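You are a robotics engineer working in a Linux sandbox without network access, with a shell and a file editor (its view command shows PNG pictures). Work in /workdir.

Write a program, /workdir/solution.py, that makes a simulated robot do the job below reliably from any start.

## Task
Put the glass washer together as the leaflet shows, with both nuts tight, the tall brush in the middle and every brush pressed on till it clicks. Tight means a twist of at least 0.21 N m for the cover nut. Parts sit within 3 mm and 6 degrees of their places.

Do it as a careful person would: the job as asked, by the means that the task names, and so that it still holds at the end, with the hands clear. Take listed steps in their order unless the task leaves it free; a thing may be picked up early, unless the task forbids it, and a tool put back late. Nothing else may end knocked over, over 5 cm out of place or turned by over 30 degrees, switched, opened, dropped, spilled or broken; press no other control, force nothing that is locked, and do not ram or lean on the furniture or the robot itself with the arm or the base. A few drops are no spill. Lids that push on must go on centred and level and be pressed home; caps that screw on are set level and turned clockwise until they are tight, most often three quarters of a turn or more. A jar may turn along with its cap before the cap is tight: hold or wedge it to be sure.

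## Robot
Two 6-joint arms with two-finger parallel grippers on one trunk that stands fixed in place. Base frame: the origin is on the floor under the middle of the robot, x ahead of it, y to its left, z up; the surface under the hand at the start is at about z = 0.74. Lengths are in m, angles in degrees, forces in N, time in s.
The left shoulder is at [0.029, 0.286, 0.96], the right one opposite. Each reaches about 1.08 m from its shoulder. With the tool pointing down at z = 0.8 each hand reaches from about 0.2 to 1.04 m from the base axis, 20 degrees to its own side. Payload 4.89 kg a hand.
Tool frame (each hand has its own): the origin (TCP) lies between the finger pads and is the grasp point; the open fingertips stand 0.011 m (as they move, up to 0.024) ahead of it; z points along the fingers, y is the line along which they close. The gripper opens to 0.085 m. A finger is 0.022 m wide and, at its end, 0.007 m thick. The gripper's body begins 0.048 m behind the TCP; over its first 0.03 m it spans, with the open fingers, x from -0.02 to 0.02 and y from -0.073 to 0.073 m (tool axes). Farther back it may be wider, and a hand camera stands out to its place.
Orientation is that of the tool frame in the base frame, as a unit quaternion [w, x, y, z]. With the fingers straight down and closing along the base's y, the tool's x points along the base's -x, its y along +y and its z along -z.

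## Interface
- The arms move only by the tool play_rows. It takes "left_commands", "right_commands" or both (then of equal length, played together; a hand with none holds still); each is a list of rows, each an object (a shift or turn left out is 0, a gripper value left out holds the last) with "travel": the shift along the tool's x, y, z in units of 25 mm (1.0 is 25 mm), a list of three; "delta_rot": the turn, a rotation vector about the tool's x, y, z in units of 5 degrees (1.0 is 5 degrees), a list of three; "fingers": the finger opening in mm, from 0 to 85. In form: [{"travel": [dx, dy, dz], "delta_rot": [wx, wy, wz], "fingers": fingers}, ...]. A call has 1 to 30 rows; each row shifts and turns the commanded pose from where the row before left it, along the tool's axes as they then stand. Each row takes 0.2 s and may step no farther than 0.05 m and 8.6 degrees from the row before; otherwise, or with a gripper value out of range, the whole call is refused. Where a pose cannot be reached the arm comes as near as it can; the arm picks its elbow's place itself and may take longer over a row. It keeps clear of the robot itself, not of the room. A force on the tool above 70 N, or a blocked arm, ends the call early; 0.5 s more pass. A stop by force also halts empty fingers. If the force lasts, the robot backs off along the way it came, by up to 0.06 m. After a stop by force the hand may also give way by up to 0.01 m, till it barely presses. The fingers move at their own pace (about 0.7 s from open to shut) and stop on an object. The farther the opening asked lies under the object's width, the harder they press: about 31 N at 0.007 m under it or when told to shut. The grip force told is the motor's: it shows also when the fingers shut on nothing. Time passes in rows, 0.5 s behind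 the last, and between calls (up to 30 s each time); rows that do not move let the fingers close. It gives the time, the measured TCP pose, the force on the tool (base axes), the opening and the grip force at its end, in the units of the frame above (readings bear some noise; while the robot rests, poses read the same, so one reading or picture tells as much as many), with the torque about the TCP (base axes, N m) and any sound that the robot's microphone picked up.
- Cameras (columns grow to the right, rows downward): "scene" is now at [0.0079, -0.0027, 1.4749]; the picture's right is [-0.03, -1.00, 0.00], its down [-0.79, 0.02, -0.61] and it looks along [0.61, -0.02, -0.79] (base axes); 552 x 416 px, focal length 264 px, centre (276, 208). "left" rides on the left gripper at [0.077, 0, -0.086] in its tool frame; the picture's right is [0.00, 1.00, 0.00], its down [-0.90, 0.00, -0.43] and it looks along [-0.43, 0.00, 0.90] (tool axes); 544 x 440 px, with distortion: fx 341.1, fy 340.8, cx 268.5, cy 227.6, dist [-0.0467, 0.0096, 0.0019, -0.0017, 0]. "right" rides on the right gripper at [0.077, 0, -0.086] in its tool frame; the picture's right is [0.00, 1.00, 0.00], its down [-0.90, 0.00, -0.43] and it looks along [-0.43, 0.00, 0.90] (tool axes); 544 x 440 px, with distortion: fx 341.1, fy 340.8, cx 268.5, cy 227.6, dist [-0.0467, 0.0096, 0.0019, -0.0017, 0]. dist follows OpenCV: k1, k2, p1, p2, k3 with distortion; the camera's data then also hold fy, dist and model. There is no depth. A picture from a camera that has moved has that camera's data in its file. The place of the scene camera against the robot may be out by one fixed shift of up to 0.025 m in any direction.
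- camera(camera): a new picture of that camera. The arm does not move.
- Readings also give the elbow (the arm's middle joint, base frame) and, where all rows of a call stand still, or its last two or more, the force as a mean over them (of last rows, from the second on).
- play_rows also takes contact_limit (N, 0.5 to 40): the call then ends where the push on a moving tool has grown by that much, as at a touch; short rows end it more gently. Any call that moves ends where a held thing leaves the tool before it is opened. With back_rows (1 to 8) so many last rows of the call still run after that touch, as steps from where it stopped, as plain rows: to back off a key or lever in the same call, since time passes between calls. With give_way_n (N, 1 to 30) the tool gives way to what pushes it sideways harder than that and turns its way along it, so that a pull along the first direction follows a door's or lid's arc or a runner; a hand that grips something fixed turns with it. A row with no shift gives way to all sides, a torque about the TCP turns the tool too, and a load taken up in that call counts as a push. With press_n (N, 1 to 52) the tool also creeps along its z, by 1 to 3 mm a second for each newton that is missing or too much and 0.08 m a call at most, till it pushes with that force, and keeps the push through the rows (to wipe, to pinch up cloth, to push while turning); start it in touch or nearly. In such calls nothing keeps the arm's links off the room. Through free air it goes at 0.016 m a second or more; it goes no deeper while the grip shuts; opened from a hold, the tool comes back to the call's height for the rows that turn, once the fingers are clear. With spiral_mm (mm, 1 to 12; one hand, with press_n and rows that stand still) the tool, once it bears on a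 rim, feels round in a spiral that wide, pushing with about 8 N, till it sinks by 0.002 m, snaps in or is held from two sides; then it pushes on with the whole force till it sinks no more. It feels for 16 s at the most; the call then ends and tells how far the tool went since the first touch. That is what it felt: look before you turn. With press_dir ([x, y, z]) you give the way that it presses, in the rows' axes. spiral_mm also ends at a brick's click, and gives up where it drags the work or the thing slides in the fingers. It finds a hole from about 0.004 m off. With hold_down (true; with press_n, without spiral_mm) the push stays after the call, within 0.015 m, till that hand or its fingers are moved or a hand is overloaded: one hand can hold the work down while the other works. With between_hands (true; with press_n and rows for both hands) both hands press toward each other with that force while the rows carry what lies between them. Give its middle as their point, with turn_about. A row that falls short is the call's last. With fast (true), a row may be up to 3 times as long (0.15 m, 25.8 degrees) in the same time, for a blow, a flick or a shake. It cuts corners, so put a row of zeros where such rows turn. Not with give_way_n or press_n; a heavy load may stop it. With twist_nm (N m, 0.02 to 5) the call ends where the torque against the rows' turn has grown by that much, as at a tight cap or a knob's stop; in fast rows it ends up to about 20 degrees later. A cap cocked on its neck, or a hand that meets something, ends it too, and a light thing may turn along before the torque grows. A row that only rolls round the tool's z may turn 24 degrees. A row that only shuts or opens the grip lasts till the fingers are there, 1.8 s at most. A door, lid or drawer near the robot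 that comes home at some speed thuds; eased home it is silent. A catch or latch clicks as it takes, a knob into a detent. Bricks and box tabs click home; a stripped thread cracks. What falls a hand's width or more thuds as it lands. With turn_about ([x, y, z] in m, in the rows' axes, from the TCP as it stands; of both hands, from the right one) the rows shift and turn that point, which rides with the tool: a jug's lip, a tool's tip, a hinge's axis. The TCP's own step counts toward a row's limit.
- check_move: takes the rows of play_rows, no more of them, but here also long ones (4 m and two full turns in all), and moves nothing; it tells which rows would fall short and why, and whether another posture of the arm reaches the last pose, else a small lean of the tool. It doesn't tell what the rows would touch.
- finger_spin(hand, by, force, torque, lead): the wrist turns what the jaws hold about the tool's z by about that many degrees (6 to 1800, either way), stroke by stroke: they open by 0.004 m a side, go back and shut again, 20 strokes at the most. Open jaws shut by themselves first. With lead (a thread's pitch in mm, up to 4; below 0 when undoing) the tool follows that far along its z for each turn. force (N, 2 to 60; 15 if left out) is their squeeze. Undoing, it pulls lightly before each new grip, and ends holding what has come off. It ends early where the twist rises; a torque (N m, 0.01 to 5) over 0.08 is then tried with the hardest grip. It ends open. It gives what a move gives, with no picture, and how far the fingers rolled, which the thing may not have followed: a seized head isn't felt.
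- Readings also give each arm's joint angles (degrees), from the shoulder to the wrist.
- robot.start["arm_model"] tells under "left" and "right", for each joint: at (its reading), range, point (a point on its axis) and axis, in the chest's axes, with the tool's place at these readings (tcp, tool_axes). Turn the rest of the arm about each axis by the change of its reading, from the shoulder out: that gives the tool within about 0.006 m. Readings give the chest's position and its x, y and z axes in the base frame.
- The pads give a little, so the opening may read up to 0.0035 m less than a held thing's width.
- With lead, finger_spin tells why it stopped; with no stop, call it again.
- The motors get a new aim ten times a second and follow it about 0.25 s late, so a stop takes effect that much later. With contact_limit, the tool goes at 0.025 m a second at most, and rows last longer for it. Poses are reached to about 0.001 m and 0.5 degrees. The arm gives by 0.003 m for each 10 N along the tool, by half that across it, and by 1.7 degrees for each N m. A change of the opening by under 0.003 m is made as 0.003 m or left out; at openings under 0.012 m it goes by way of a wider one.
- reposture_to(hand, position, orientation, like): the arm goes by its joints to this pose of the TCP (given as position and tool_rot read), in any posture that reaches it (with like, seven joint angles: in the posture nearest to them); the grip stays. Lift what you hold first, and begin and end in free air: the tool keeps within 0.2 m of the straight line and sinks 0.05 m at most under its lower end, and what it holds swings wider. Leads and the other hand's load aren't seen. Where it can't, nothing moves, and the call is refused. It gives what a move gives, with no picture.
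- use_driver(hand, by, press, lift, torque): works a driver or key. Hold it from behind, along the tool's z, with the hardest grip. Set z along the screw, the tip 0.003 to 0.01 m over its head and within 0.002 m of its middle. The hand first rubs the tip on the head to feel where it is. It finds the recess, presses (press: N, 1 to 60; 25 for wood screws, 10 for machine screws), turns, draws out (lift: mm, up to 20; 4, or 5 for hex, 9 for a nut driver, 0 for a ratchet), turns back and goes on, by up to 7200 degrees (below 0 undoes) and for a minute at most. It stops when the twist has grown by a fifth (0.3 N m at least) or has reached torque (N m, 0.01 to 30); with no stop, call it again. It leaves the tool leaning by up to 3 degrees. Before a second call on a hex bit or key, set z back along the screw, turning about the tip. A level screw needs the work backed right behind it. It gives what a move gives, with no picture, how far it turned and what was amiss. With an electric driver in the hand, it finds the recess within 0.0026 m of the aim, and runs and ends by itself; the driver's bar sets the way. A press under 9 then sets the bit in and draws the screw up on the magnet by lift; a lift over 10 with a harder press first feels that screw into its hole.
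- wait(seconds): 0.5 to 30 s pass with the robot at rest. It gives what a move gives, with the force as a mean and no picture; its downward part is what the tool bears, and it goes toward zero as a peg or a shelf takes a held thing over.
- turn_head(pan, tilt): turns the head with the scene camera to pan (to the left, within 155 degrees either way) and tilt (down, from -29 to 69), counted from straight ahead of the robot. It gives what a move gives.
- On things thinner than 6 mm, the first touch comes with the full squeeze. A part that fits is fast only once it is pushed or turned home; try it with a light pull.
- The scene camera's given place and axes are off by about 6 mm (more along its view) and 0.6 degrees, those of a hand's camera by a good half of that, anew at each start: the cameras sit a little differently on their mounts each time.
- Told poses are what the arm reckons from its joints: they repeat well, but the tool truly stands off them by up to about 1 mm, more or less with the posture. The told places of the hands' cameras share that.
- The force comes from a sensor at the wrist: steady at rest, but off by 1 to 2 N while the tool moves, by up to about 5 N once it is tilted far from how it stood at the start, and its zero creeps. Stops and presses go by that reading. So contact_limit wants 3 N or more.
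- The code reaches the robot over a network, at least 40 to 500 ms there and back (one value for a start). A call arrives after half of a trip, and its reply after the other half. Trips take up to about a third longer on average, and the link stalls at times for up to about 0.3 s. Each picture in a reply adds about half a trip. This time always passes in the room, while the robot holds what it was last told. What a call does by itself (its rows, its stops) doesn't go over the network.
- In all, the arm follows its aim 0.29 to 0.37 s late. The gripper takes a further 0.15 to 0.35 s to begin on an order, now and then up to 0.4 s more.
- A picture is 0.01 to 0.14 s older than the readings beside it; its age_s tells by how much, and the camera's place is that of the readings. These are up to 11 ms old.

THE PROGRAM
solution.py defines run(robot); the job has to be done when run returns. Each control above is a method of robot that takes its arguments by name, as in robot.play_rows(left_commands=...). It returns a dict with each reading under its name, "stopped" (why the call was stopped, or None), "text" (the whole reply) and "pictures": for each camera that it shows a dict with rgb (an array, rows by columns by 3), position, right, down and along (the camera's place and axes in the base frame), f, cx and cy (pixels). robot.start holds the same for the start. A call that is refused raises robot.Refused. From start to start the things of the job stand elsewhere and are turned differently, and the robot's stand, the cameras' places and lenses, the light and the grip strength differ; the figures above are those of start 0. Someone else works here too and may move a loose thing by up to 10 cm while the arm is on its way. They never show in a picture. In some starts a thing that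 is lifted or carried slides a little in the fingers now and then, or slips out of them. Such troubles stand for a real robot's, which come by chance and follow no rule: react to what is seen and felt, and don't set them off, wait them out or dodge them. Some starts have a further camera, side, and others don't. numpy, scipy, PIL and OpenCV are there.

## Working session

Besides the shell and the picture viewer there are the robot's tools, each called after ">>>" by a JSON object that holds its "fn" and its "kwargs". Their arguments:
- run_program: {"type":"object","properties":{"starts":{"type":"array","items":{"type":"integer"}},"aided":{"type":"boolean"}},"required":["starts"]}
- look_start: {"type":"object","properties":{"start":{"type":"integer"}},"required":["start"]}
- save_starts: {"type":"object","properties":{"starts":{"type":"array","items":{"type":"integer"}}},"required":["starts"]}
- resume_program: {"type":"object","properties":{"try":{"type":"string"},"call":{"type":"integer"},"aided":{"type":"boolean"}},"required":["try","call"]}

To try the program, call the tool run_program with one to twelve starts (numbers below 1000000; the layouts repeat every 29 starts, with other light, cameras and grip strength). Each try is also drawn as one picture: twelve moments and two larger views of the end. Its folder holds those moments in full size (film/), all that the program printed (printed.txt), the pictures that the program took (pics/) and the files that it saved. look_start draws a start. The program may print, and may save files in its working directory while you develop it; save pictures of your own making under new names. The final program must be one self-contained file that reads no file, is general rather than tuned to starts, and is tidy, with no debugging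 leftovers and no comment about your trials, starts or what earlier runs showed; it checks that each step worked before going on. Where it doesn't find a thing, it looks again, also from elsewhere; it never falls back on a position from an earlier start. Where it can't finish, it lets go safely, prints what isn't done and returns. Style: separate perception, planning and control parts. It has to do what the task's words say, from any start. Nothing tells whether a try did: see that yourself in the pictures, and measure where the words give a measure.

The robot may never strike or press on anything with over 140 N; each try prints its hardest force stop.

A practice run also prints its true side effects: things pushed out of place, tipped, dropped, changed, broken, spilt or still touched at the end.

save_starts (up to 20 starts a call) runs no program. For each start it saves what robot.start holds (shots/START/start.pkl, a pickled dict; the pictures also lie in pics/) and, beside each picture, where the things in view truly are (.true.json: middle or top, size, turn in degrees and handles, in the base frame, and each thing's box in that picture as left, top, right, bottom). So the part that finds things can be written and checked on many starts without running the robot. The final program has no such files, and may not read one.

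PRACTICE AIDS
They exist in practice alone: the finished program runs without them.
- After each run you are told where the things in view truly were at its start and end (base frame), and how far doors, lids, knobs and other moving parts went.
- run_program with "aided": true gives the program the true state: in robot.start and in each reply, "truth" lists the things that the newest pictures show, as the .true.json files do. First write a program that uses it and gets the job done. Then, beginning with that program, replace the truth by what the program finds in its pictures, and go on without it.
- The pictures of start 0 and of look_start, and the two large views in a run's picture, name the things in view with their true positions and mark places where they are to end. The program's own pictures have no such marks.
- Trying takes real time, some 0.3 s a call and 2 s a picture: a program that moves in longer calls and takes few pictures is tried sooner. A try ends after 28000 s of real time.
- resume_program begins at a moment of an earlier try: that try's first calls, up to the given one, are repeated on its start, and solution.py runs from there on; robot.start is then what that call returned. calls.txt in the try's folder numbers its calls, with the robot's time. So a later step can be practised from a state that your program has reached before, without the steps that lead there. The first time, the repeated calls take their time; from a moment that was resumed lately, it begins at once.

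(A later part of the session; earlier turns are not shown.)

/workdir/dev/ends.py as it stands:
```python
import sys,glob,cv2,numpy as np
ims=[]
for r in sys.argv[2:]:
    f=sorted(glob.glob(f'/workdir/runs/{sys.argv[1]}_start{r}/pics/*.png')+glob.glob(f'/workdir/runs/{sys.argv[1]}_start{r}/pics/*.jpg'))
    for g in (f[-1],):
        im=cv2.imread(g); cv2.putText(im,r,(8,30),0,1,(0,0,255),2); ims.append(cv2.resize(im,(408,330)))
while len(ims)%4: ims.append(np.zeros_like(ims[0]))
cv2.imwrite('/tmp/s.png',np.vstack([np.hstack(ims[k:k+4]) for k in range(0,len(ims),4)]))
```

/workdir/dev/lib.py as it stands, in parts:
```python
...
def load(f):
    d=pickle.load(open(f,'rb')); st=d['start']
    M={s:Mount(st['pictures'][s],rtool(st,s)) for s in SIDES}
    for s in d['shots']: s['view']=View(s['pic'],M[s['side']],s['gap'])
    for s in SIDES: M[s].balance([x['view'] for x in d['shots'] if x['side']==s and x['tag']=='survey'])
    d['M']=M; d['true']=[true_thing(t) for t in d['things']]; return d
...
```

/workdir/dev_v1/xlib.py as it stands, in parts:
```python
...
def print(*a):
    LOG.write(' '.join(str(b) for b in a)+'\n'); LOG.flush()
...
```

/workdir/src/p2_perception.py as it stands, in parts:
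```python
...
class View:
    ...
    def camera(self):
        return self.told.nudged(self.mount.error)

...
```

View /tmp/s.png

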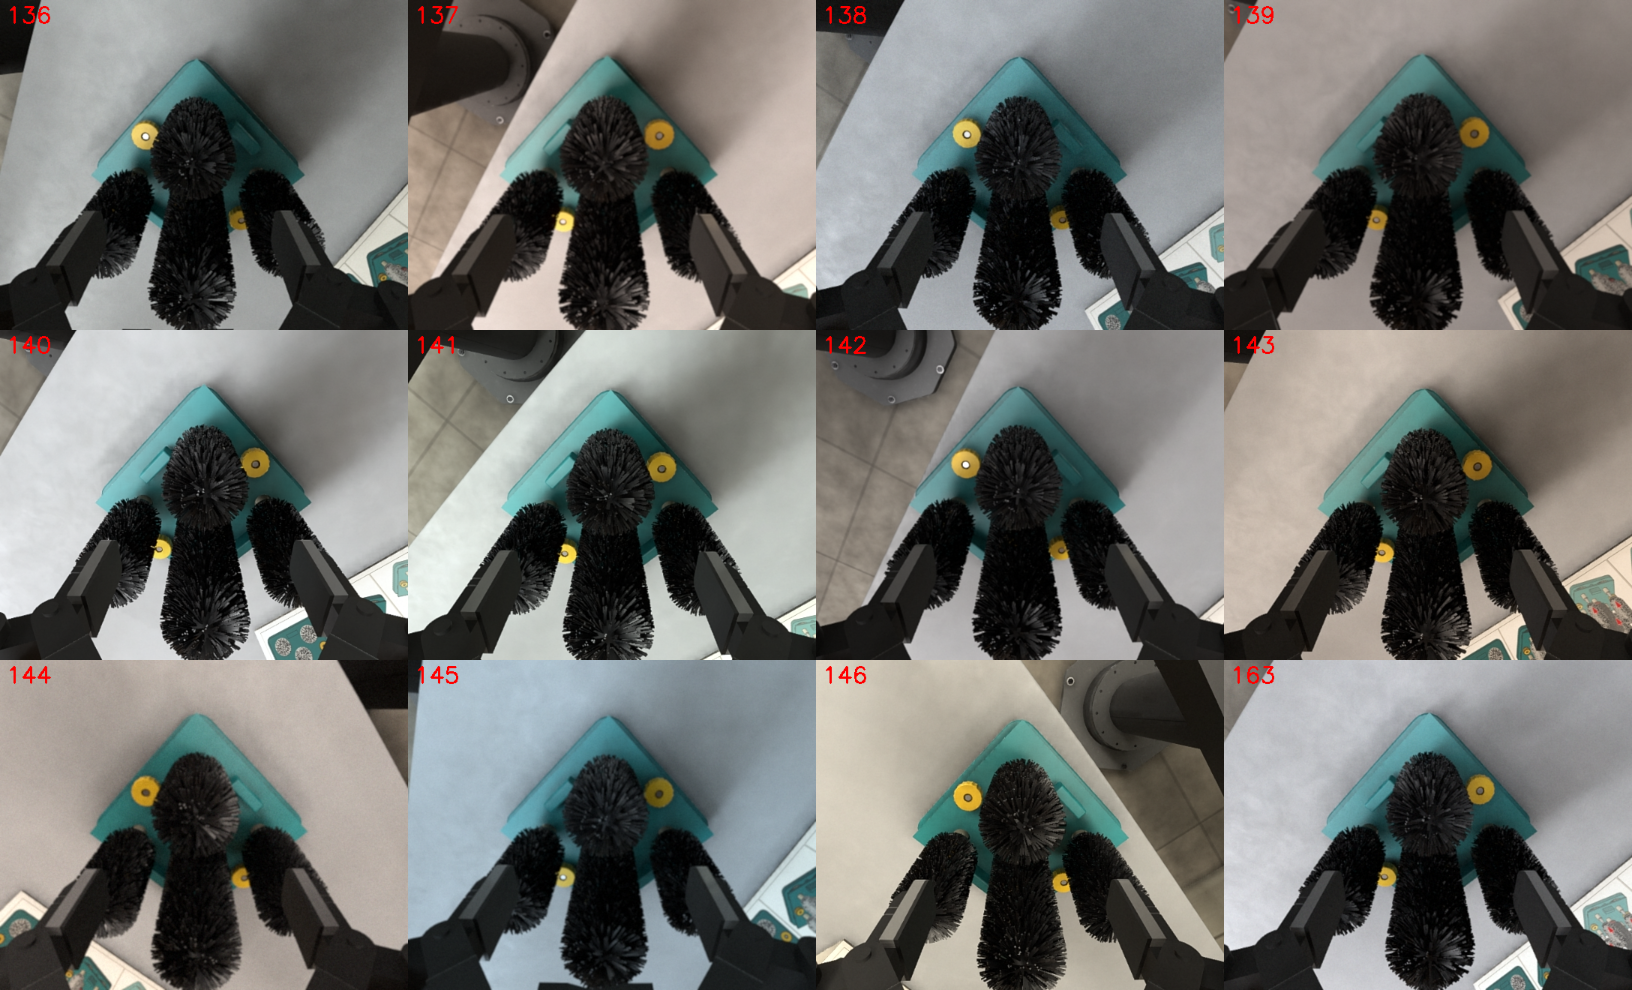

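View /workdir/runs/037_start144/film.png

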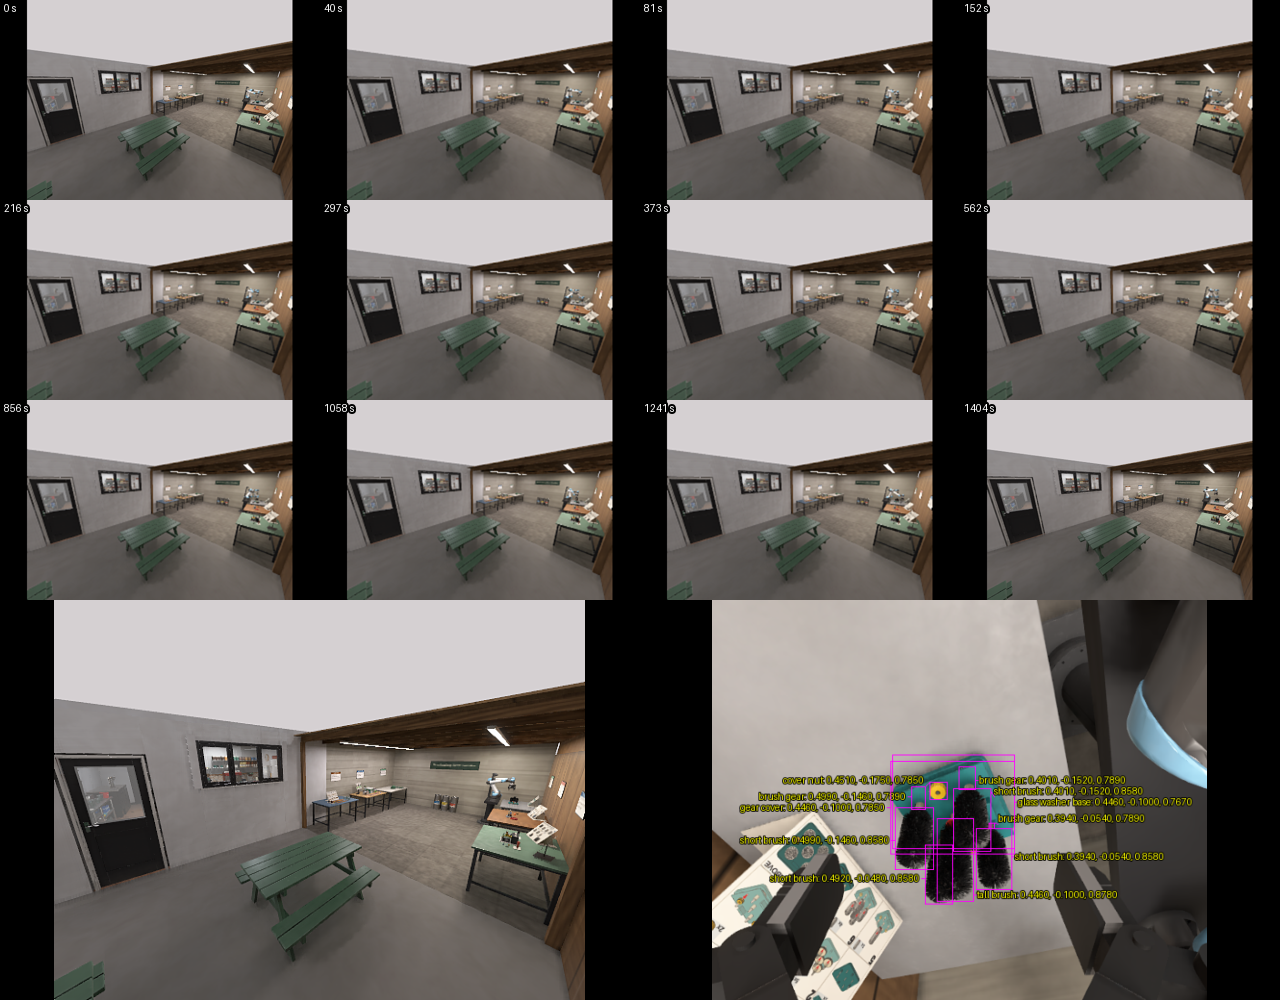

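>>> {"fn": "run_program", "kwargs": {"starts": [147,148,149,150,151,152,153,154,155,156,157,158]}}

```text
start 147: the program ran to its end; ended at 1472 s after 576 calls; force stops 0; side effects: none; picture: runs/038_start147/film.png
truly, at the start (base frame, m): glass washer base middle [0.571, -0.006, 0.767], turned -91.0 degrees; brush gear middle [0.404, 0.089, 0.769], turned 117.0 degrees; brush gear middle [0.462, 0.226, 0.769], turned 114.0 degrees; brush gear middle [0.724, 0.062, 0.769], turned -168.0 degrees; brush gear middle [0.414, -0.147, 0.769], turned 8.0 degrees; brush gear middle [0.528, -0.283, 0.769], turned -135.0 degrees; gear cover middle [0.664, 0.229, 0.753], turned -81.0 degrees; tall brush middle [0.657, -0.467, 0.766], turned 78.0 degrees; short brush middle [0.482, -0.407, 0.766], turned 44.0 degrees; short brush middle [0.683, -0.198, 0.766], turned 162.0 degrees; short brush middle [0.805, 0.407, 0.766], turned -139.0 degrees; short brush middle [0.609, 0.416, 0.766], turned -102.0 degrees; cover nut middle [0.742, -0.298, 0.749], turned 55.0 degrees; cover nut middle [0.75, -0.12, 0.749], turned -180.0 degrees; leaflet middle [0.903, 0.091, 0.873], turned -90.0 degrees
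truly, at the end (base frame, m): glass washer base middle [0.571, -0.006, 0.767], turned -91.0 degrees; brush gear middle [0.62, -0.056, 0.789], turned 99.0 degrees; brush gear middle [0.57, -0.006, 0.789], turned -167.0 degrees; brush gear middle [0.521, -0.055, 0.789], turned 24.0 degrees; brush gear middle [0.621, 0.044, 0.789], turned -120.0 degrees; gear cover middle [0.57, -0.006, 0.785], turned -91.0 degrees; tall brush middle [0.57, -0.006, 0.878], turned -90.0 degrees; short brush middle [0.521, -0.055, 0.858], turned -74.0 degrees; short brush middle [0.522, 0.044, 0.858], turned 42.0 degrees; short brush middle [0.62, -0.056, 0.858], turned 74.0 degrees; short brush middle [0.621, 0.044, 0.858], turned 104.0 degrees; cover nut middle [0.57, -0.081, 0.785], turned 30.0 degrees; cover nut middle [0.572, 0.069, 0.785], turned 160.0 degrees
Looking again because the short brush is not where it was seen.
Looking again because the short brush has swung round between the pads.

start 148: the program ran to its end; ended at 1510 s after 549 calls; force stops 0; side effects: none; picture: runs/038_start148/film.png
truly, at the start (base frame, m): glass washer base middle [0.561, 0.066, 0.767], turned -89.0 degrees; brush gear middle [0.448, 0.268, 0.769], turned 52.0 degrees; brush gear middle [0.44, 0.429, 0.769], turned 92.0 degrees; brush gear middle [0.614, -0.177, 0.769], turned -164.0 degrees; brush gear middle [0.404, 0.03, 0.769], turned 156.0 degrees; brush gear middle [0.695, -0.342, 0.769], turned 47.0 degrees; gear cover middle [0.678, 0.277, 0.753], turned -89.0 degrees; tall brush middle [0.471, -0.143, 0.766], turned -114.0 degrees; short brush middle [0.532, -0.376, 0.766], turned -144.0 degrees; short brush middle [0.721, -0.231, 0.766], turned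 -176.0 degrees; short brush middle [0.743, 0.465, 0.766], turned -167.0 degrees; short brush middle [0.566, 0.504, 0.766], turned 88.0 degrees; cover nut middle [0.757, -0.045, 0.749], turned 179.0 degrees; cover nut middle [0.659, -0.101, 0.749], turned -101.0 degrees; leaflet middle [0.917, 0.126, 0.873], turned -87.0 degrees
truly, at the end (base frame, m): glass washer base middle [0.56, 0.066, 0.767], turned -89.0 degrees; brush gear middle [0.56, 0.067, 0.789], turned 52.0 degrees; brush gear middle [0.51, 0.115, 0.789], turned 77.0 degrees; brush gear middle [0.511, 0.016, 0.789], turned -149.0 degrees; brush gear middle [0.611, 0.017, 0.789], turned 141.0 degrees; gear cover middle [0.56, 0.066, 0.785], turned -89.0 degrees; tall brush middle [0.56, 0.067, 0.878], turned -90.0 degrees; short brush middle [0.611, 0.017, 0.858], turned -103.0 degrees; short brush middle [0.609, 0.116, 0.858], turned -72.0 degrees; short brush middle [0.511, 0.016, 0.858], turned 94.0 degrees; short brush middle [0.51, 0.115, 0.858], turned -94.0 degrees; cover nut middle [0.559, 0.141, 0.785], turned 159.0 degrees; cover nut middle [0.561, -0.009, 0.785], turned -124.0 degrees
Looking again because the brush was not handed over.

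start 149: the program ran to its end; ended at 1217 s after 494 calls; force stops 0; side effects: none; picture: runs/038_start149/film.png
truly, at the start (base frame, m): glass washer base middle [0.47, -0.068, 0.767], turned -86.0 degrees; brush gear middle [0.637, -0.054, 0.769], turned 6.0 degrees; brush gear middle [0.4, 0.346, 0.769], turned 153.0 degrees; brush gear middle [0.734, -0.391, 0.769], turned 163.0 degrees; brush gear middle [0.31, -0.186, 0.769], turned -162.0 degrees; brush gear middle [0.278, -0.011, 0.769], turned -9.0 degrees; gear cover middle [0.554, 0.156, 0.753], turned -8.0 degrees; tall brush middle [0.518, -0.468, 0.766], turned 49.0 degrees; short brush middle [0.371, -0.475, 0.766], turned 64.0 degrees; short brush middle [0.405, -0.33, 0.766], turned 11.0 degrees; short brush middle [0.6, 0.327, 0.798], turned -71.0 degrees; short brush middle [0.5, 0.35, 0.798], turned -109.0 degrees; cover nut middle [0.543, -0.211, 0.749], turned -50.0 degrees; cover nut middle [0.593, -0.323, 0.749], turned 43.0 degrees; leaflet middle [0.812, -0.041, 0.873], turned -88.0 degrees
truly, at the end (base frame, m): glass washer base middle [0.47, -0.068, 0.767], turned -87.0 degrees; brush gear middle [0.418, -0.022, 0.789], turned -9.0 degrees; brush gear middle [0.47, -0.068, 0.789], turned 163.0 degrees; brush gear middle [0.522, -0.115, 0.789], turned -177.0 degrees; brush gear middle [0.423, -0.121, 0.789], turned 10.0 degrees; gear cover middle [0.47, -0.07, 0.785], turned -86.0 degrees; tall brush middle [0.47, -0.068, 0.878], turned -89.0 degrees; short brush middle [0.522, -0.115, 0.858], turned -104.0 degrees; short brush middle [0.418, -0.022, 0.858], turned -104.0 degrees; short brush middle [0.516, -0.016, 0.858], turned -41.0 degrees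; short brush middle [0.423, -0.121, 0.858], turned -79.0 degrees; cover nut middle [0.465, 0.006, 0.785], turned -44.0 degrees; cover nut middle [0.474, -0.143, 0.785], turned 14.0 degrees
Looking again because the gear is not where it was seen.

start 150: the program ran to its end; ended at 1124 s after 473 calls; force stops 0; side effects: none; picture: runs/038_start150/film.png
truly, at the start (base frame, m): glass washer base middle [0.56, -0.098, 0.767], turned -89.0 degrees; brush gear middle [0.398, -0.014, 0.769], turned 115.0 degrees; brush gear middle [0.464, 0.172, 0.769], turned 172.0 degrees; brush gear middle [0.904, -0.396, 0.769], turned 112.0 degrees; brush gear middle [0.394, -0.308, 0.769], turned -62.0 degrees; brush gear middle [0.714, -0.412, 0.769], turned -38.0 degrees; gear cover middle [0.67, 0.125, 0.753], turned -87.0 degrees; tall brush middle [0.496, -0.629, 0.766], turned -53.0 degrees; short brush middle [0.548, -0.459, 0.766], turned 139.0 degrees; short brush middle [0.76, -0.125, 0.766], turned -41.0 degrees; short brush middle [0.697, 0.313, 0.766], turned 51.0 degrees; short brush middle [0.459, 0.353, 0.766], turned -33.0 degrees; cover nut middle [0.785, -0.262, 0.749], turned 154.0 degrees; cover nut middle [0.774, -0.029, 0.749], turned -17.0 degrees
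truly, at the end (base frame, m): glass washer base middle [0.559, -0.098, 0.767], turned -89.0 degrees; brush gear middle [0.511, -0.148, 0.789], turned 130.0 degrees; brush gear middle [0.56, -0.098, 0.789], turned 173.0 degrees; brush gear middle [0.608, -0.048, 0.789], turned 127.0 degrees; brush gear middle [0.509, -0.049, 0.789], turned -76.0 degrees; brush gear middle [0.61, -0.146, 0.789], turned -53.0 degrees; gear cover middle [0.56, -0.099, 0.785], turned -89.0 degrees; tall brush middle [0.56, -0.098, 0.878], turned -89.0 degrees; short brush middle [0.61, -0.146, 0.858], turned -105.0 degrees; short brush middle [0.509, -0.049, 0.858], turned -105.0 degrees; short brush middle [0.511, -0.148, 0.858], turned 104.0 degrees; short brush middle [0.608, -0.048, 0.858], turned 105.0 degrees; cover nut middle [0.56, -0.173, 0.785], turned 133.0 degrees; cover nut middle [0.558, -0.023, 0.785], turned -54.0 degrees

start 151: the program ran to its end; ended at 1183 s after 530 calls; force stops 0; side effects: none; picture: runs/038_start151/film.png
truly, at the start (base frame, m): glass washer base middle [0.46, 0.05, 0.767], turned -90.0 degrees; brush gear middle [0.405, -0.118, 0.769], turned 67.0 degrees; brush gear middle [0.563, 0.428, 0.769], turned -101.0 degrees; brush gear middle [0.694, -0.263, 0.769], turned -1.0 degrees; brush gear middle [0.328, -0.242, 0.769], turned 67.0 degrees; brush gear middle [0.367, -0.399, 0.769], turned 113.0 degrees; gear cover middle [0.579, 0.26, 0.753], turned 175.0 degrees; tall brush middle [0.62, -0.37, 0.766], turned 15.0 degrees; short brush middle [0.445, -0.243, 0.766], turned 121.0 degrees; short brush middle [0.562, -0.177, 0.766], turned 166.0 degrees; short brush middle [0.732, 0.404, 0.766], turned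 89.0 degrees; short brush middle [0.456, 0.466, 0.766], turned -77.0 degrees; cover nut middle [0.595, -0.075, 0.749], turned 95.0 degrees; cover nut middle [0.639, 0.031, 0.749], turned 85.0 degrees; leaflet middle [0.819, 0.017, 0.873], turned -86.0 degrees
truly, at the end (base frame, m): glass washer base middle [0.46, 0.05, 0.767], turned -90.0 degrees; brush gear middle [0.509, 0.099, 0.789], turned -86.0 degrees; brush gear middle [0.41, 0.001, 0.789], turned 13.0 degrees; brush gear middle [0.509, 0.001, 0.789], turned 52.0 degrees; brush gear middle [0.459, 0.05, 0.789], turned 113.0 degrees; gear cover middle [0.458, 0.05, 0.785], turned 90.0 degrees; tall brush middle [0.459, 0.05, 0.878], turned -90.0 degrees; short brush middle [0.509, 0.001, 0.858], turned 126.0 degrees; short brush middle [0.509, 0.099, 0.858], turned -76.0 degrees; short brush middle [0.41, 0.1, 0.858], turned 76.0 degrees; short brush middle [0.41, 0.001, 0.858], turned 111.0 degrees; cover nut middle [0.459, -0.025, 0.785], turned 63.0 degrees
Looking again because the short brush is not where it was seen.

start 152: the program ran to its end; ended at 1234 s after 480 calls; force stops 0; side effects: none; picture: runs/038_start152/film.png
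truly, at the start (base frame, m): glass washer base middle [0.527, 0.032, 0.767], turned 102.0 degrees; brush gear middle [0.487, 0.468, 0.769], turned -69.0 degrees; brush gear middle [0.51, 0.268, 0.769], turned 180.0 degrees; brush gear middle [0.726, -0.154, 0.769], turned -175.0 degrees; brush gear middle [0.646, -0.477, 0.769], turned 174.0 degrees; brush gear middle [0.429, -0.267, 0.769], turned -111.0 degrees; gear cover middle [0.678, 0.275, 0.753], turned -93.0 degrees; tall brush middle [0.684, -0.36, 0.766], turned 9.0 degrees; short brush middle [0.572, -0.26, 0.766], turned 85.0 degrees; short brush middle [0.764, -0.251, 0.766], turned -142.0 degrees; short brush middle [0.646, 0.464, 0.766], turned -114.0 degrees; short brush middle [0.4, 0.268, 0.766], turned 140.0 degrees; cover nut middle [0.773, 0.037, 0.749], turned 79.0 degrees; cover nut middle [0.783, -0.029, 0.749], turned -1.0 degrees
truly, at the end (base frame, m): glass washer base middle [0.526, 0.032, 0.767], turned 101.0 degrees; brush gear middle [0.585, -0.006, 0.789], turned -68.0 degrees; brush gear middle [0.468, 0.071, 0.789], turned 174.0 degrees; brush gear middle [0.488, -0.026, 0.789], turned -81.0 degrees; gear cover middle [0.526, 0.034, 0.785], turned -79.0 degrees; tall brush middle [0.526, 0.032, 0.878], turned -90.0 degrees; short brush middle [0.488, -0.026, 0.858], turned -59.0 degrees; short brush middle [0.565, 0.091, 0.858], turned -58.0 degrees; short brush middle [0.585, -0.006, 0.858], turned 74.0 degrees; short brush middle [0.468, 0.071, 0.858], turned 90.0 degrees; cover nut middle [0.541, -0.041, 0.785], turned 55.0 degrees; cover nut middle [0.511, 0.106, 0.785], turned -22.0 degrees

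start 153: the program ran to its end; ended at 1160 s after 472 calls; force stops 0; side effects: none; picture: runs/038_start153/film.png
truly, at the start (base frame, m): glass washer base middle [0.666, 0.042, 0.767], turned 10.0 degrees; brush gear middle [0.443, 0.209, 0.769], turned -104.0 degrees; brush gear middle [0.394, 0.103, 0.769], turned -169.0 degrees; brush gear middle [0.852, -0.221, 0.769], turned -100.0 degrees; brush gear middle [0.498, 0.048, 0.769], turned 100.0 degrees; brush gear middle [0.465, -0.161, 0.769], turned 14.0 degrees; gear cover middle [0.679, 0.274, 0.753], turned -87.0 degrees; tall brush middle [0.669, -0.36, 0.766], turned 172.0 degrees; short brush middle [0.43, -0.452, 0.766], turned 138.0 degrees; short brush middle [0.585, -0.218, 0.766], turned -154.0 degrees; short brush middle [0.601, 0.441, 0.766], turned 82.0 degrees; short brush middle [0.456, 0.338, 0.766], turned 114.0 degrees; cover nut middle [0.471, -0.064, 0.749], turned 176.0 degrees; cover nut middle [0.751, -0.175, 0.749], turned -135.0 degrees; leaflet middle [0.905, 0.169, 0.873], turned -88.0 degrees
truly, at the end (base frame, m): glass washer base middle [0.665, 0.042, 0.767], turned 10.0 degrees; brush gear middle [0.722, 0.002, 0.789], turned -108.0 degrees; brush gear middle [0.608, 0.082, 0.789], turned 176.0 degrees; brush gear middle [0.624, -0.015, 0.789], turned -70.0 degrees; gear cover middle [0.666, 0.042, 0.785], turned 9.0 degrees; tall brush middle [0.666, 0.042, 0.878], turned -92.0 degrees; short brush middle [0.608, 0.082, 0.858], turned -105.0 degrees; short brush middle [0.706, 0.099, 0.858], turned -60.0 degrees; short brush middle [0.624, -0.015, 0.858], turned 115.0 degrees; short brush middle [0.722, 0.002, 0.858], turned 74.0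 degrees; cover nut middle [0.591, 0.03, 0.785], turned 94.0 degrees; cover nut middle [0.739, 0.055, 0.785], turned 144.0 degrees

start 154: the program ran to its end; ended at 1579 s after 652 calls; force stops 0; side effects: none; picture: runs/038_start154/film.png
truly, at the start (base frame, m): glass washer base middle [0.446, 0.037, 0.767], turned -88.0 degrees; brush gear middle [0.327, 0.206, 0.769], turned 6.0 degrees; brush gear middle [0.3, 0.315, 0.769], turned -100.0 degrees; brush gear middle [0.423, -0.148, 0.769], turned 150.0 degrees; brush gear middle [0.298, -0.186, 0.769], turned -124.0 degrees; brush gear middle [0.575, -0.265, 0.769], turned 26.0 degrees; gear cover middle [0.582, 0.273, 0.753], turned -82.0 degrees; tall brush middle [0.532, -0.128, 0.766], turned -171.0 degrees; short brush middle [0.453, -0.373, 0.766], turned -57.0 degrees; short brush middle [0.45, -0.256, 0.766], turned 158.0 degrees; short brush middle [0.628, 0.458, 0.766], turned 77.0 degrees; short brush middle [0.47, 0.459, 0.766], turned 116.0 degrees; cover nut middle [0.669, -0.166, 0.749], turned 45.0 degrees; cover nut middle [0.659, 0.055, 0.749], turned -97.0 degrees; leaflet middle [0.825, 0.161, 0.873], turned -93.0 degrees
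truly, at the end (base frame, m): glass washer base middle [0.445, 0.037, 0.767], turned -88.0 degrees; brush gear middle [0.446, 0.037, 0.789], turned 6.0 degrees; brush gear middle [0.398, -0.015, 0.789], turned 165.0 degrees; brush gear middle [0.497, -0.01, 0.789], turned 11.0 degrees; gear cover middle [0.446, 0.036, 0.785], turned -88.0 degrees; tall brush middle [0.446, 0.037, 0.878], turned -178.0 degrees; short brush middle [0.497, -0.01, 0.858], turned -106.0 degrees; short brush middle [0.394, 0.084, 0.858], turned 104.0 degrees; short brush middle [0.493, 0.089, 0.858], turned 137.0 degrees; short brush middle [0.398, -0.015, 0.858], turned 112.0 degrees; cover nut middle [0.449, -0.038, 0.785], turned -117.0 degrees
Looking again because the tall brush is not where it was seen.
Looking again because the short brush does not sit in the fingers as it should.
Looking again because the left hand did not get there: stopped in row 26 (left hand): the held thing left the tool; the commanded pose is now the measured one.

start 155: the program ran to its end; ended at 1120 s after 469 calls; force stops 0; side effects: none; picture: runs/038_start155/film.png
truly, at the start (base frame, m): glass washer base middle [0.447, -0.075, 0.767], turned -97.0 degrees; brush gear middle [0.662, -0.255, 0.769], turned 166.0 degrees; brush gear middle [0.46, -0.587, 0.769], turned -178.0 degrees; brush gear middle [0.4, -0.351, 0.769], turned -153.0 degrees; gear cover middle [0.533, 0.196, 0.753], turned -91.0 degrees; tall brush middle [0.649, -0.422, 0.766], turned -31.0 degrees; short brush middle [0.418, -0.471, 0.766], turned 84.0 degrees; short brush middle [0.422, -0.244, 0.766], turned 20.0 degrees; short brush middle [0.64, 0.4, 0.766], turned -118.0 degrees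; cover nut middle [0.588, -0.044, 0.749], turned -90.0 degrees; cover nut middle [0.673, 0.008, 0.749], turned 22.0 degrees; leaflet middle [0.824, 0.029, 0.873], turned -84.0 degrees
truly, at the end (base frame, m): glass washer base middle [0.446, -0.075, 0.767], turned -97.0 degrees; brush gear middle [0.489, -0.13, 0.789], turned -16.0 degrees; brush gear middle [0.501, -0.032, 0.789], turned -178.0 degrees; brush gear middle [0.446, -0.075, 0.789], turned -179.0 degrees; brush gear middle [0.391, -0.118, 0.789], turned -138.0 degrees; gear cover middle [0.446, -0.074, 0.785], turned -97.0 degrees; tall brush middle [0.446, -0.075, 0.878], turned -90.0 degrees; short brush middle [0.391, -0.118, 0.858], turned -74.0 degrees; short brush middle [0.501, -0.032, 0.858], turned -75.0 degrees; short brush middle [0.402, -0.02, 0.858], turned 60.0 degrees; short brush middle [0.489, -0.13, 0.858], turned 61.0 degrees; cover nut middle [0.437, -0.149, 0.785], turned -112.0 degrees

start 156: the program ran to its end; ended at 1300 s after 477 calls; force stops 0; side effects: none; picture: runs/038_start156/film.png
truly, at the start (base frame, m): glass washer base middle [0.515, -0.014, 0.767], turned -156.0 degrees; brush gear middle [0.309, 0.131, 0.769], turned 138.0 degrees; brush gear middle [0.331, 0.257, 0.769], turned 28.0 degrees; brush gear middle [0.309, -0.065, 0.769], turned -83.0 degrees; brush gear middle [0.421, -0.256, 0.769], turned 85.0 degrees; brush gear middle [0.323, -0.277, 0.769], turned 2.0 degrees; gear cover middle [0.582, 0.221, 0.753], turned -88.0 degrees; tall brush middle [0.538, -0.495, 0.766], turned -78.0 degrees; short brush middle [0.376, -0.491, 0.766], turned -70.0 degrees; short brush middle [0.447, -0.356, 0.766], turned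 -170.0 degrees; short brush middle [0.774, 0.345, 0.766], turned 65.0 degrees; short brush middle [0.527, 0.414, 0.766], turned 75.0 degrees; cover nut middle [0.561, -0.341, 0.749], turned -106.0 degrees; cover nut middle [0.633, -0.337, 0.749], turned -61.0 degrees; leaflet middle [0.817, -0.027, 0.873], turned -97.0 degrees
truly, at the end (base frame, m): glass washer base middle [0.513, -0.014, 0.767], turned -156.0 degrees; brush gear middle [0.513, -0.014, 0.789], turned 138.0 degrees; brush gear middle [0.448, 0.011, 0.789], turned 28.0 degrees; brush gear middle [0.488, -0.08, 0.789], turned -53.0 degrees; brush gear middle [0.539, 0.051, 0.789], turned 130.0 degrees; brush gear middle [0.579, -0.039, 0.789], turned 2.0 degrees; gear cover middle [0.514, -0.014, 0.785], turned 24.0 degrees; tall brush middle [0.513, -0.014, 0.878], turned -90.0 degrees; short brush middle [0.448, 0.011, 0.858], turned -96.0 degrees; short brush middle [0.579, -0.039, 0.858], turned -94.0 degrees; short brush middle [0.539, 0.051, 0.858], turned 136.0 degrees; short brush middle [0.488, -0.08, 0.858], turned 136.0 degrees; cover nut middle [0.445, -0.044, 0.785], turned -179.0 degrees; cover nut middle [0.582, 0.016, 0.785], turned -140.0 degrees

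start 157: the program ran to its end; ended at 1379 s after 570 calls; force stops 1, the hardest at 88 N; side effects: none; picture: runs/038_start157/film.png
truly, at the start (base frame, m): glass washer base middle [0.538, -0.161, 0.767], turned 7.0 degrees; brush gear middle [0.28, 0.154, 0.769], turned -79.0 degrees; brush gear middle [0.282, 0.022, 0.769], turned 179.0 degrees; brush gear middle [0.747, -0.286, 0.769], turned -25.0 degrees; brush gear middle [0.563, -0.472, 0.769], turned 175.0 degrees; brush gear middle [0.366, -0.397, 0.769], turned -123.0 degrees; gear cover middle [0.479, 0.061, 0.753], turned -88.0 degrees; tall brush middle [0.55, -0.556, 0.766], turned 132.0 degrees; short brush middle [0.42, -0.554, 0.766], turned 160.0 degrees; short brush middle [0.492, -0.388, 0.766], turned 174.0 degrees; short brush middle [0.639, 0.215, 0.766], turned 79.0 degrees; short brush middle [0.379, 0.274, 0.766], turned -137.0 degrees; cover nut middle [0.641, 0.019, 0.749], turned 130.0 degrees; cover nut middle [0.596, -0.332, 0.749], turned -14.0 degrees; leaflet middle [0.821, 0.001, 0.873], turned -98.0 degrees
truly, at the end (base frame, m): glass washer base middle [0.537, -0.161, 0.767], turned 7.0 degrees; brush gear middle [0.581, -0.105, 0.789], turned -78.0 degrees; brush gear middle [0.494, -0.215, 0.789], turned -165.0 degrees; brush gear middle [0.592, -0.204, 0.789], turned -54.0 degrees; brush gear middle [0.483, -0.117, 0.789], turned -138.0 degrees; gear cover middle [0.538, -0.159, 0.785], turned 7.0 degrees; tall brush middle [0.537, -0.161, 0.878], turned -96.0 degrees; short brush middle [0.483, -0.117, 0.858], turned -106.0 degrees; short brush middle [0.494, -0.215, 0.858], turned -54.0 degrees; short brush middle [0.581,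 -0.105, 0.858], turned 124.0 degrees; short brush middle [0.592, -0.204, 0.858], turned 76.0 degrees; cover nut middle [0.612, -0.152, 0.785], turned 51.0 degrees; cover nut middle [0.463, -0.17, 0.785], turned -98.0 degrees
Looking again because the right hand did not get there: stopped in row 18 (right hand): the force on the tool passed its limit at 88 N (the readings are from after the stop); the commanded pose is now the measured one.

start 158: the program ran to its end; ended at 1413 s after 527 calls; force stops 0; side effects: none; picture: runs/038_start158/film.png
truly, at the start (base frame, m): glass washer base middle [0.623, -0.053, 0.767], turned -96.0 degrees; brush gear middle [0.343, 0.027, 0.769], turned 82.0 degrees; brush gear middle [0.446, 0.151, 0.769], turned -12.0 degrees; brush gear middle [0.415, -0.087, 0.769], turned -9.0 degrees; brush gear middle [0.456, 0.025, 0.769], turned -114.0 degrees; brush gear middle [0.415, -0.272, 0.769], turned -130.0 degrees; gear cover middle [0.62, 0.176, 0.753], turned -92.0 degrees; tall brush middle [0.399, -0.433, 0.766], turned -17.0 degrees; short brush middle [0.597, -0.524, 0.766], turned -31.0 degrees; short brush middle [0.792, -0.312, 0.766], turned 114.0 degrees; short brush middle [0.673, 0.356, 0.798], turned -64.0 degrees; short brush middle [0.426, 0.315, 0.766], turned 23.0 degrees; cover nut middle [0.599, -0.304, 0.749], turned -44.0 degrees; cover nut middle [0.7, -0.436, 0.749], turned -13.0 degrees; leaflet middle [0.848, 0.042, 0.873], turned -88.0 degrees
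truly, at the end (base frame, m): glass washer base middle [0.623, -0.053, 0.767], turned -96.0 degrees; brush gear middle [0.623, -0.053, 0.789], turned -13.0 degrees; brush gear middle [0.676, -0.009, 0.789], turned 6.0 degrees; brush gear middle [0.667, -0.107, 0.789], turned -144.0 degrees; brush gear middle [0.569, -0.097, 0.789], turned -115.0 degrees; gear cover middle [0.621, -0.053, 0.785], turned -96.0 degrees; tall brush middle [0.623, -0.053, 0.878], turned -91.0 degrees; short brush middle [0.569, -0.097, 0.858], turned -76.0 degrees; short brush middle [0.667, -0.107, 0.858], turned -120.0 degrees; short brush middle [0.579, 0.001, 0.858], turned -94.0 degrees; short brush middle [0.676, -0.009, 0.858], turned 105.0 degrees; cover nut middle [0.63, 0.022, 0.785], turned -68.0 degrees; cover nut middle [0.615, -0.127, 0.785], turned -37.0 degrees
```

```bash
cd /workdir; md5sum solution.py solution_v8_final.py.bak; python dev/ends.py 038 147 148 149 150 151 152 153 154 155 156 157 158; python - <<'EOF'
import glob,os,json,re
d='runs/038_start157'
L=[l.split() for l in open(d+'/calls.txt')]
print(' '.join(f"{l[0]}:{l[1]}" for l in L if l[3]=='camera'))
for f in sorted(glob.glob(d+'/pics/*.json'),key=lambda f:int(os.path.basename(f).split('_')[0])):
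    p=json.load(open(f))
    if p['position'][2]>1.15 and 'scene' not in f: print(os.path.basename(f)[:-5],end=' ')
EOF
```

```text
bc2a14a3485514481bc7923530a946d8  solution.py
bc2a14a3485514481bc7923530a946d8  solution_v8_final.py.bak
7:9.0 10:12.0 13:15.2 16:18.2 21:24.7 24:27.7 27:30.9 30:33.9 33:48.4 36:52.7 39:55.8 42:59.7 45:64.1 50:75.9 53:80.3 56:83.4 59:87.3 62:91.6 67:131.4 72:137.5 76:146.2 85:158.2 88:165.0 93:171.0 97:178.9 104:188.7 107:195.1 112:201.4 116:207.6 123:217.1 128:226.8 133:232.9 137:241.7 149:257.2 152:261.6 157:267.6 161:276.1 172:290.8 175:298.8 180:306.8 187:332.8 198:349.1 203:359.4 208:365.9 212:374.5 221:385.6 252:582.4 257:592.0 263:599.0 267:605.9 279:623.7 282:628.0 311:824.3 322:850.0 325:853.0 328:856.2 331:859.4 336:866.0 339:869.0 342:872.2 345:875.5 350:893.0 353:898.2 356:901.2 359:906.9 362:917.9 366:934.2 377:961.5 387:983.6 403:1007.4 406:1011.8 411:1032.6 423:1070.6 433:1090.6 445:1106.3 448:1110.7 453:1124.7 466:1172.3 479:1202.0 491:1218.5 494:1226.5 505:1251.2 515:1274.5 527:1289.7 532:1299.8 542:1319.7 553:1353.7 564:1368.0
008_left 012_left 015_left 019_left 025_right 028_right 032_right 035_right 368_right 371_right 374_right 378_right 383_left 386_left 389_left 392_left 
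```

View /tmp/s.png

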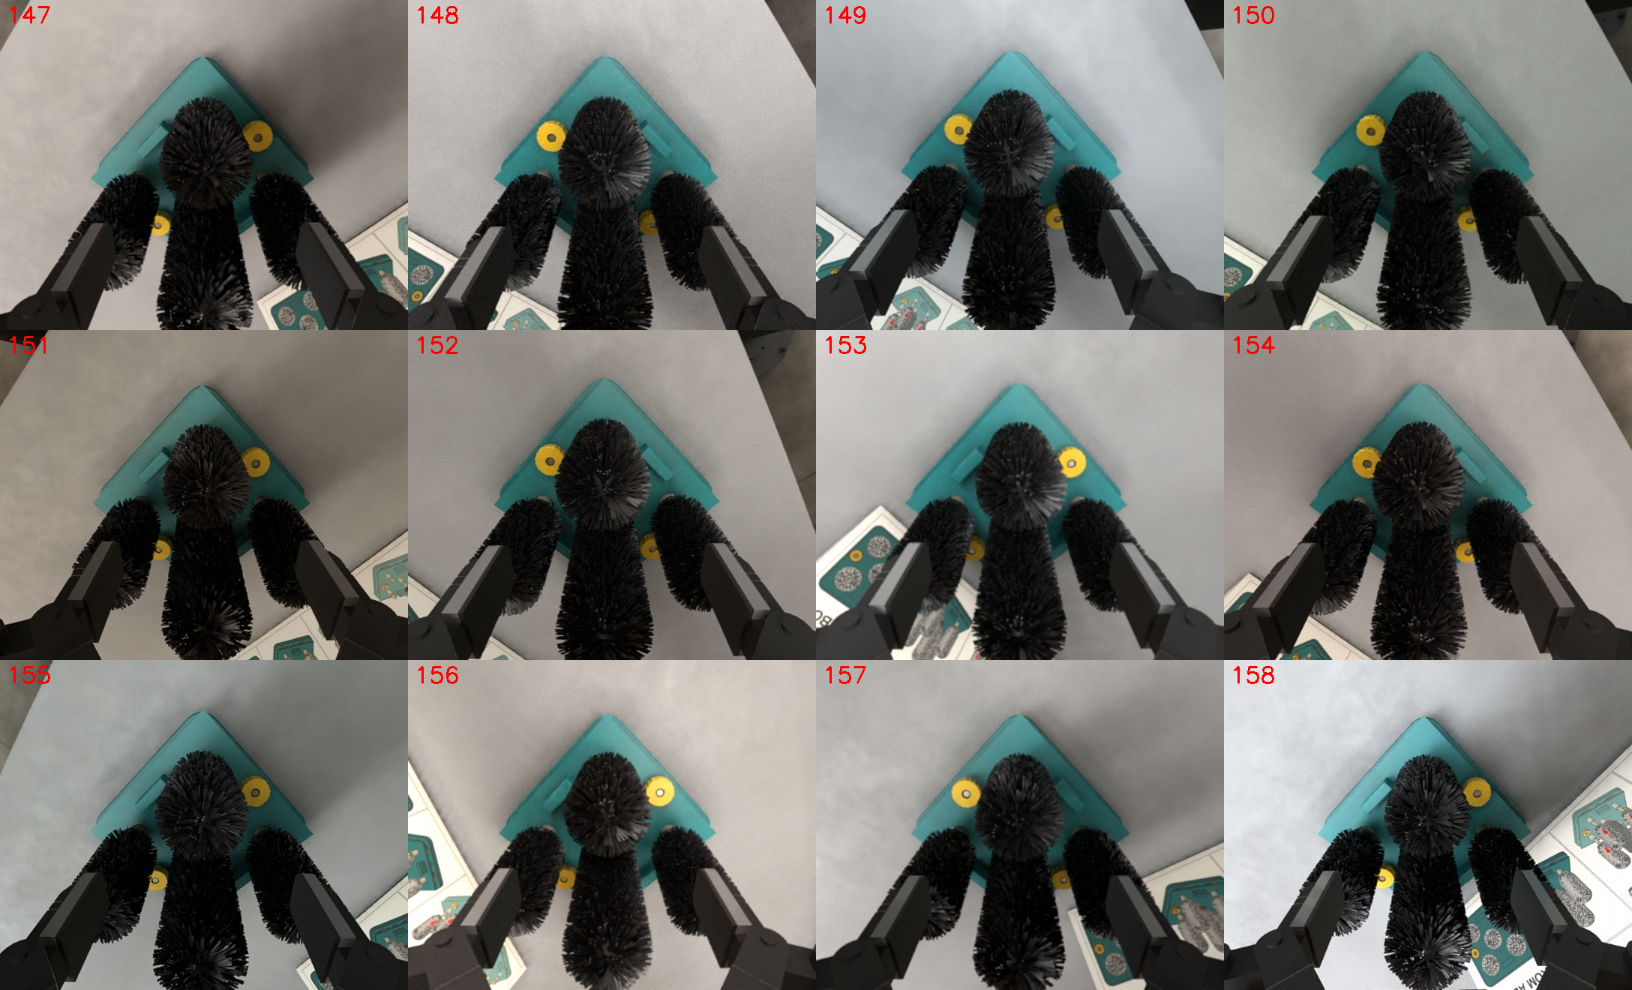

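```bash
cd /workdir; sed -n 309,323p runs/038_start157/calls.txt; ls runs/038_start157/pics | grep png | awk -F_ '$1>=340 && $1<=410' | tr '\n' ' '; cat > solution.py <<'EOF'
def run(robot):
    print(robot.start['text'])
    for cam in ('scene', 'right'):
        robot.camera(camera=cam)
EOF
```

```text
309 820.9 s check_move
310 824.1 s play_rows
311 824.3 s camera
312 829.0 s check_move
313 834.1 s play_rows
314 834.4 s check_move
315 839.2 s play_rows
316 841.3 s play_rows
317 842.5 s play_rows
318 843.8 s play_rows
319 844.1 s check_move
320 848.7 s play_rows
321 849.8 s play_rows
322 850.0 s camera
323 850.4 s check_move
357_left.png 368_right.png 371_right.png 374_right.png 378_right.png 383_left.png 386_left.png 389_left.png 392_left.png 397_right.png 400_right.png 403_right.png 407_right.png 410_right.png 
```

>>> {"fn": "resume_program", "kwargs": {"try": "038_start157", "call": 315}}

```text
start 157: the program ran to its end; ended at 840 s after 2 calls; force stops 1, the hardest at 88 N; side effects: none; picture: runs/039_start157/film.png
truly, at the start (base frame, m): glass washer base middle [0.538, -0.161, 0.767], turned 7.0 degrees; brush gear middle [0.28, 0.154, 0.769], turned -79.0 degrees; brush gear middle [0.282, 0.022, 0.769], turned 179.0 degrees; brush gear middle [0.747, -0.286, 0.769], turned -25.0 degrees; brush gear middle [0.563, -0.472, 0.769], turned 175.0 degrees; brush gear middle [0.366, -0.397, 0.769], turned -123.0 degrees; gear cover middle [0.479, 0.061, 0.753], turned -88.0 degrees; tall brush middle [0.55, -0.556, 0.766], turned 132.0 degrees; short brush middle [0.42, -0.554, 0.766], turned 160.0 degrees; short brush middle [0.492, -0.388, 0.766], turned 174.0 degrees; short brush middle [0.639, 0.215, 0.766],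 turned 79.0 degrees; short brush middle [0.379, 0.274, 0.766], turned -137.0 degrees; cover nut middle [0.641, 0.019, 0.749], turned 130.0 degrees; cover nut middle [0.596, -0.332, 0.749], turned -14.0 degrees; leaflet middle [0.821, 0.001, 0.873], turned -98.0 degrees
truly, at the end (base frame, m): glass washer base middle [0.537, -0.161, 0.767], turned 7.0 degrees; brush gear middle [0.581, -0.105, 0.789], turned -78.0 degrees; brush gear middle [0.494, -0.215, 0.789], turned -165.0 degrees; brush gear middle [0.592, -0.204, 0.789], turned -55.0 degrees; brush gear middle [0.538, -0.16, 0.789], turned 175.0 degrees; brush gear middle [0.482, -0.117, 0.789], turned -138.0 degrees; gear cover middle [0.538, -0.159, 0.785], turned 7.0 degrees; short brush middle [0.492, -0.388, 0.766], turned 174.0 degrees; short brush middle [0.639, 0.215, 0.766], turned 79.0 degrees; short brush middle [0.379, 0.274, 0.766], turned -137.0 degrees; cover nut middle [0.612, -0.152, 0.785], turned 51.0 degrees; cover nut middle [0.463, -0.17, 0.785], turned -98.0 degrees; leaflet middle [0.821, 0.001, 0.873], turned -98.0 degrees
clock: 839.2
left_position: [0.4011, 0.6203, 1.0999]
left_tool_rot: [-0.002, 0.0, 1.0, -0.003]
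left_force: [0.3, -1.5, -0.3]
left_wrist_torque: [0.21, 0.01, 0.01]
left_finger_gap: 0.0852
left_grasp_force: 0.1
left_joint angles: [-50.2, -16.0, 0.0, 109.8, 93.5, 90.0, -50.2]
left_elbow: [-0.009, 0.326, 1.3691]
right_position: [0.9421, -0.3296, 0.8513]
right_tool_rot: [0.071, -0.681, 0.725, -0.074]
right_force: [-1.2, -0.8, 0.1]
right_wrist_torque: [0.09, -0.07, 0.01]
right_finger_gap: 0.0667
right_grasp_force: 1.5
right_joint angles: [-2.8, 57.2, 0.0, 51.0, 120.0, 90.1, -89.2]
right_elbow: [0.417, -0.4312, 1.19]
right joints allow a turn about the tool's z of: [260.0, -80.0]
chest position: [-0.0003, 0.0, 0.96]
chest axes: [[1.0, 0.0002, 0.0003], [-0.0002, 1.0, 0.0001], [-0.0003, -0.0001, 1.0]]
head pan, tilt: [-14.3, 56.9]
stops so far: 1, the hardest at 88 N
stopped in row 18 (right hand): the force on the tool passed its limit at 88 N (the readings are from after the stop); the commanded pose is now the measured one
```

```bash
cd /workdir; cp solution_v8_final.py.bak solution.py; md5sum solution.py; ls runs/039_start157/pics; python - <<'EOF'
import glob,cv2,numpy as np
fs=sorted(glob.glob('/workdir/runs/039_start157/pics/*.png'))
a=cv2.imread([f for f in fs if 'scene' in f][-1]); b=cv2.imread([f for f in fs if 'right' in f][-1])
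cv2.imwrite('/tmp/s.png',np.hstack([cv2.resize(a,(876,660),interpolation=cv2.INTER_CUBIC),cv2.resize(b,(816,660))]))
EOF
```

```text
bc2a14a3485514481bc7923530a946d8  solution.py
363_scene.json
363_scene.png
364_right.json
364_right.png
```

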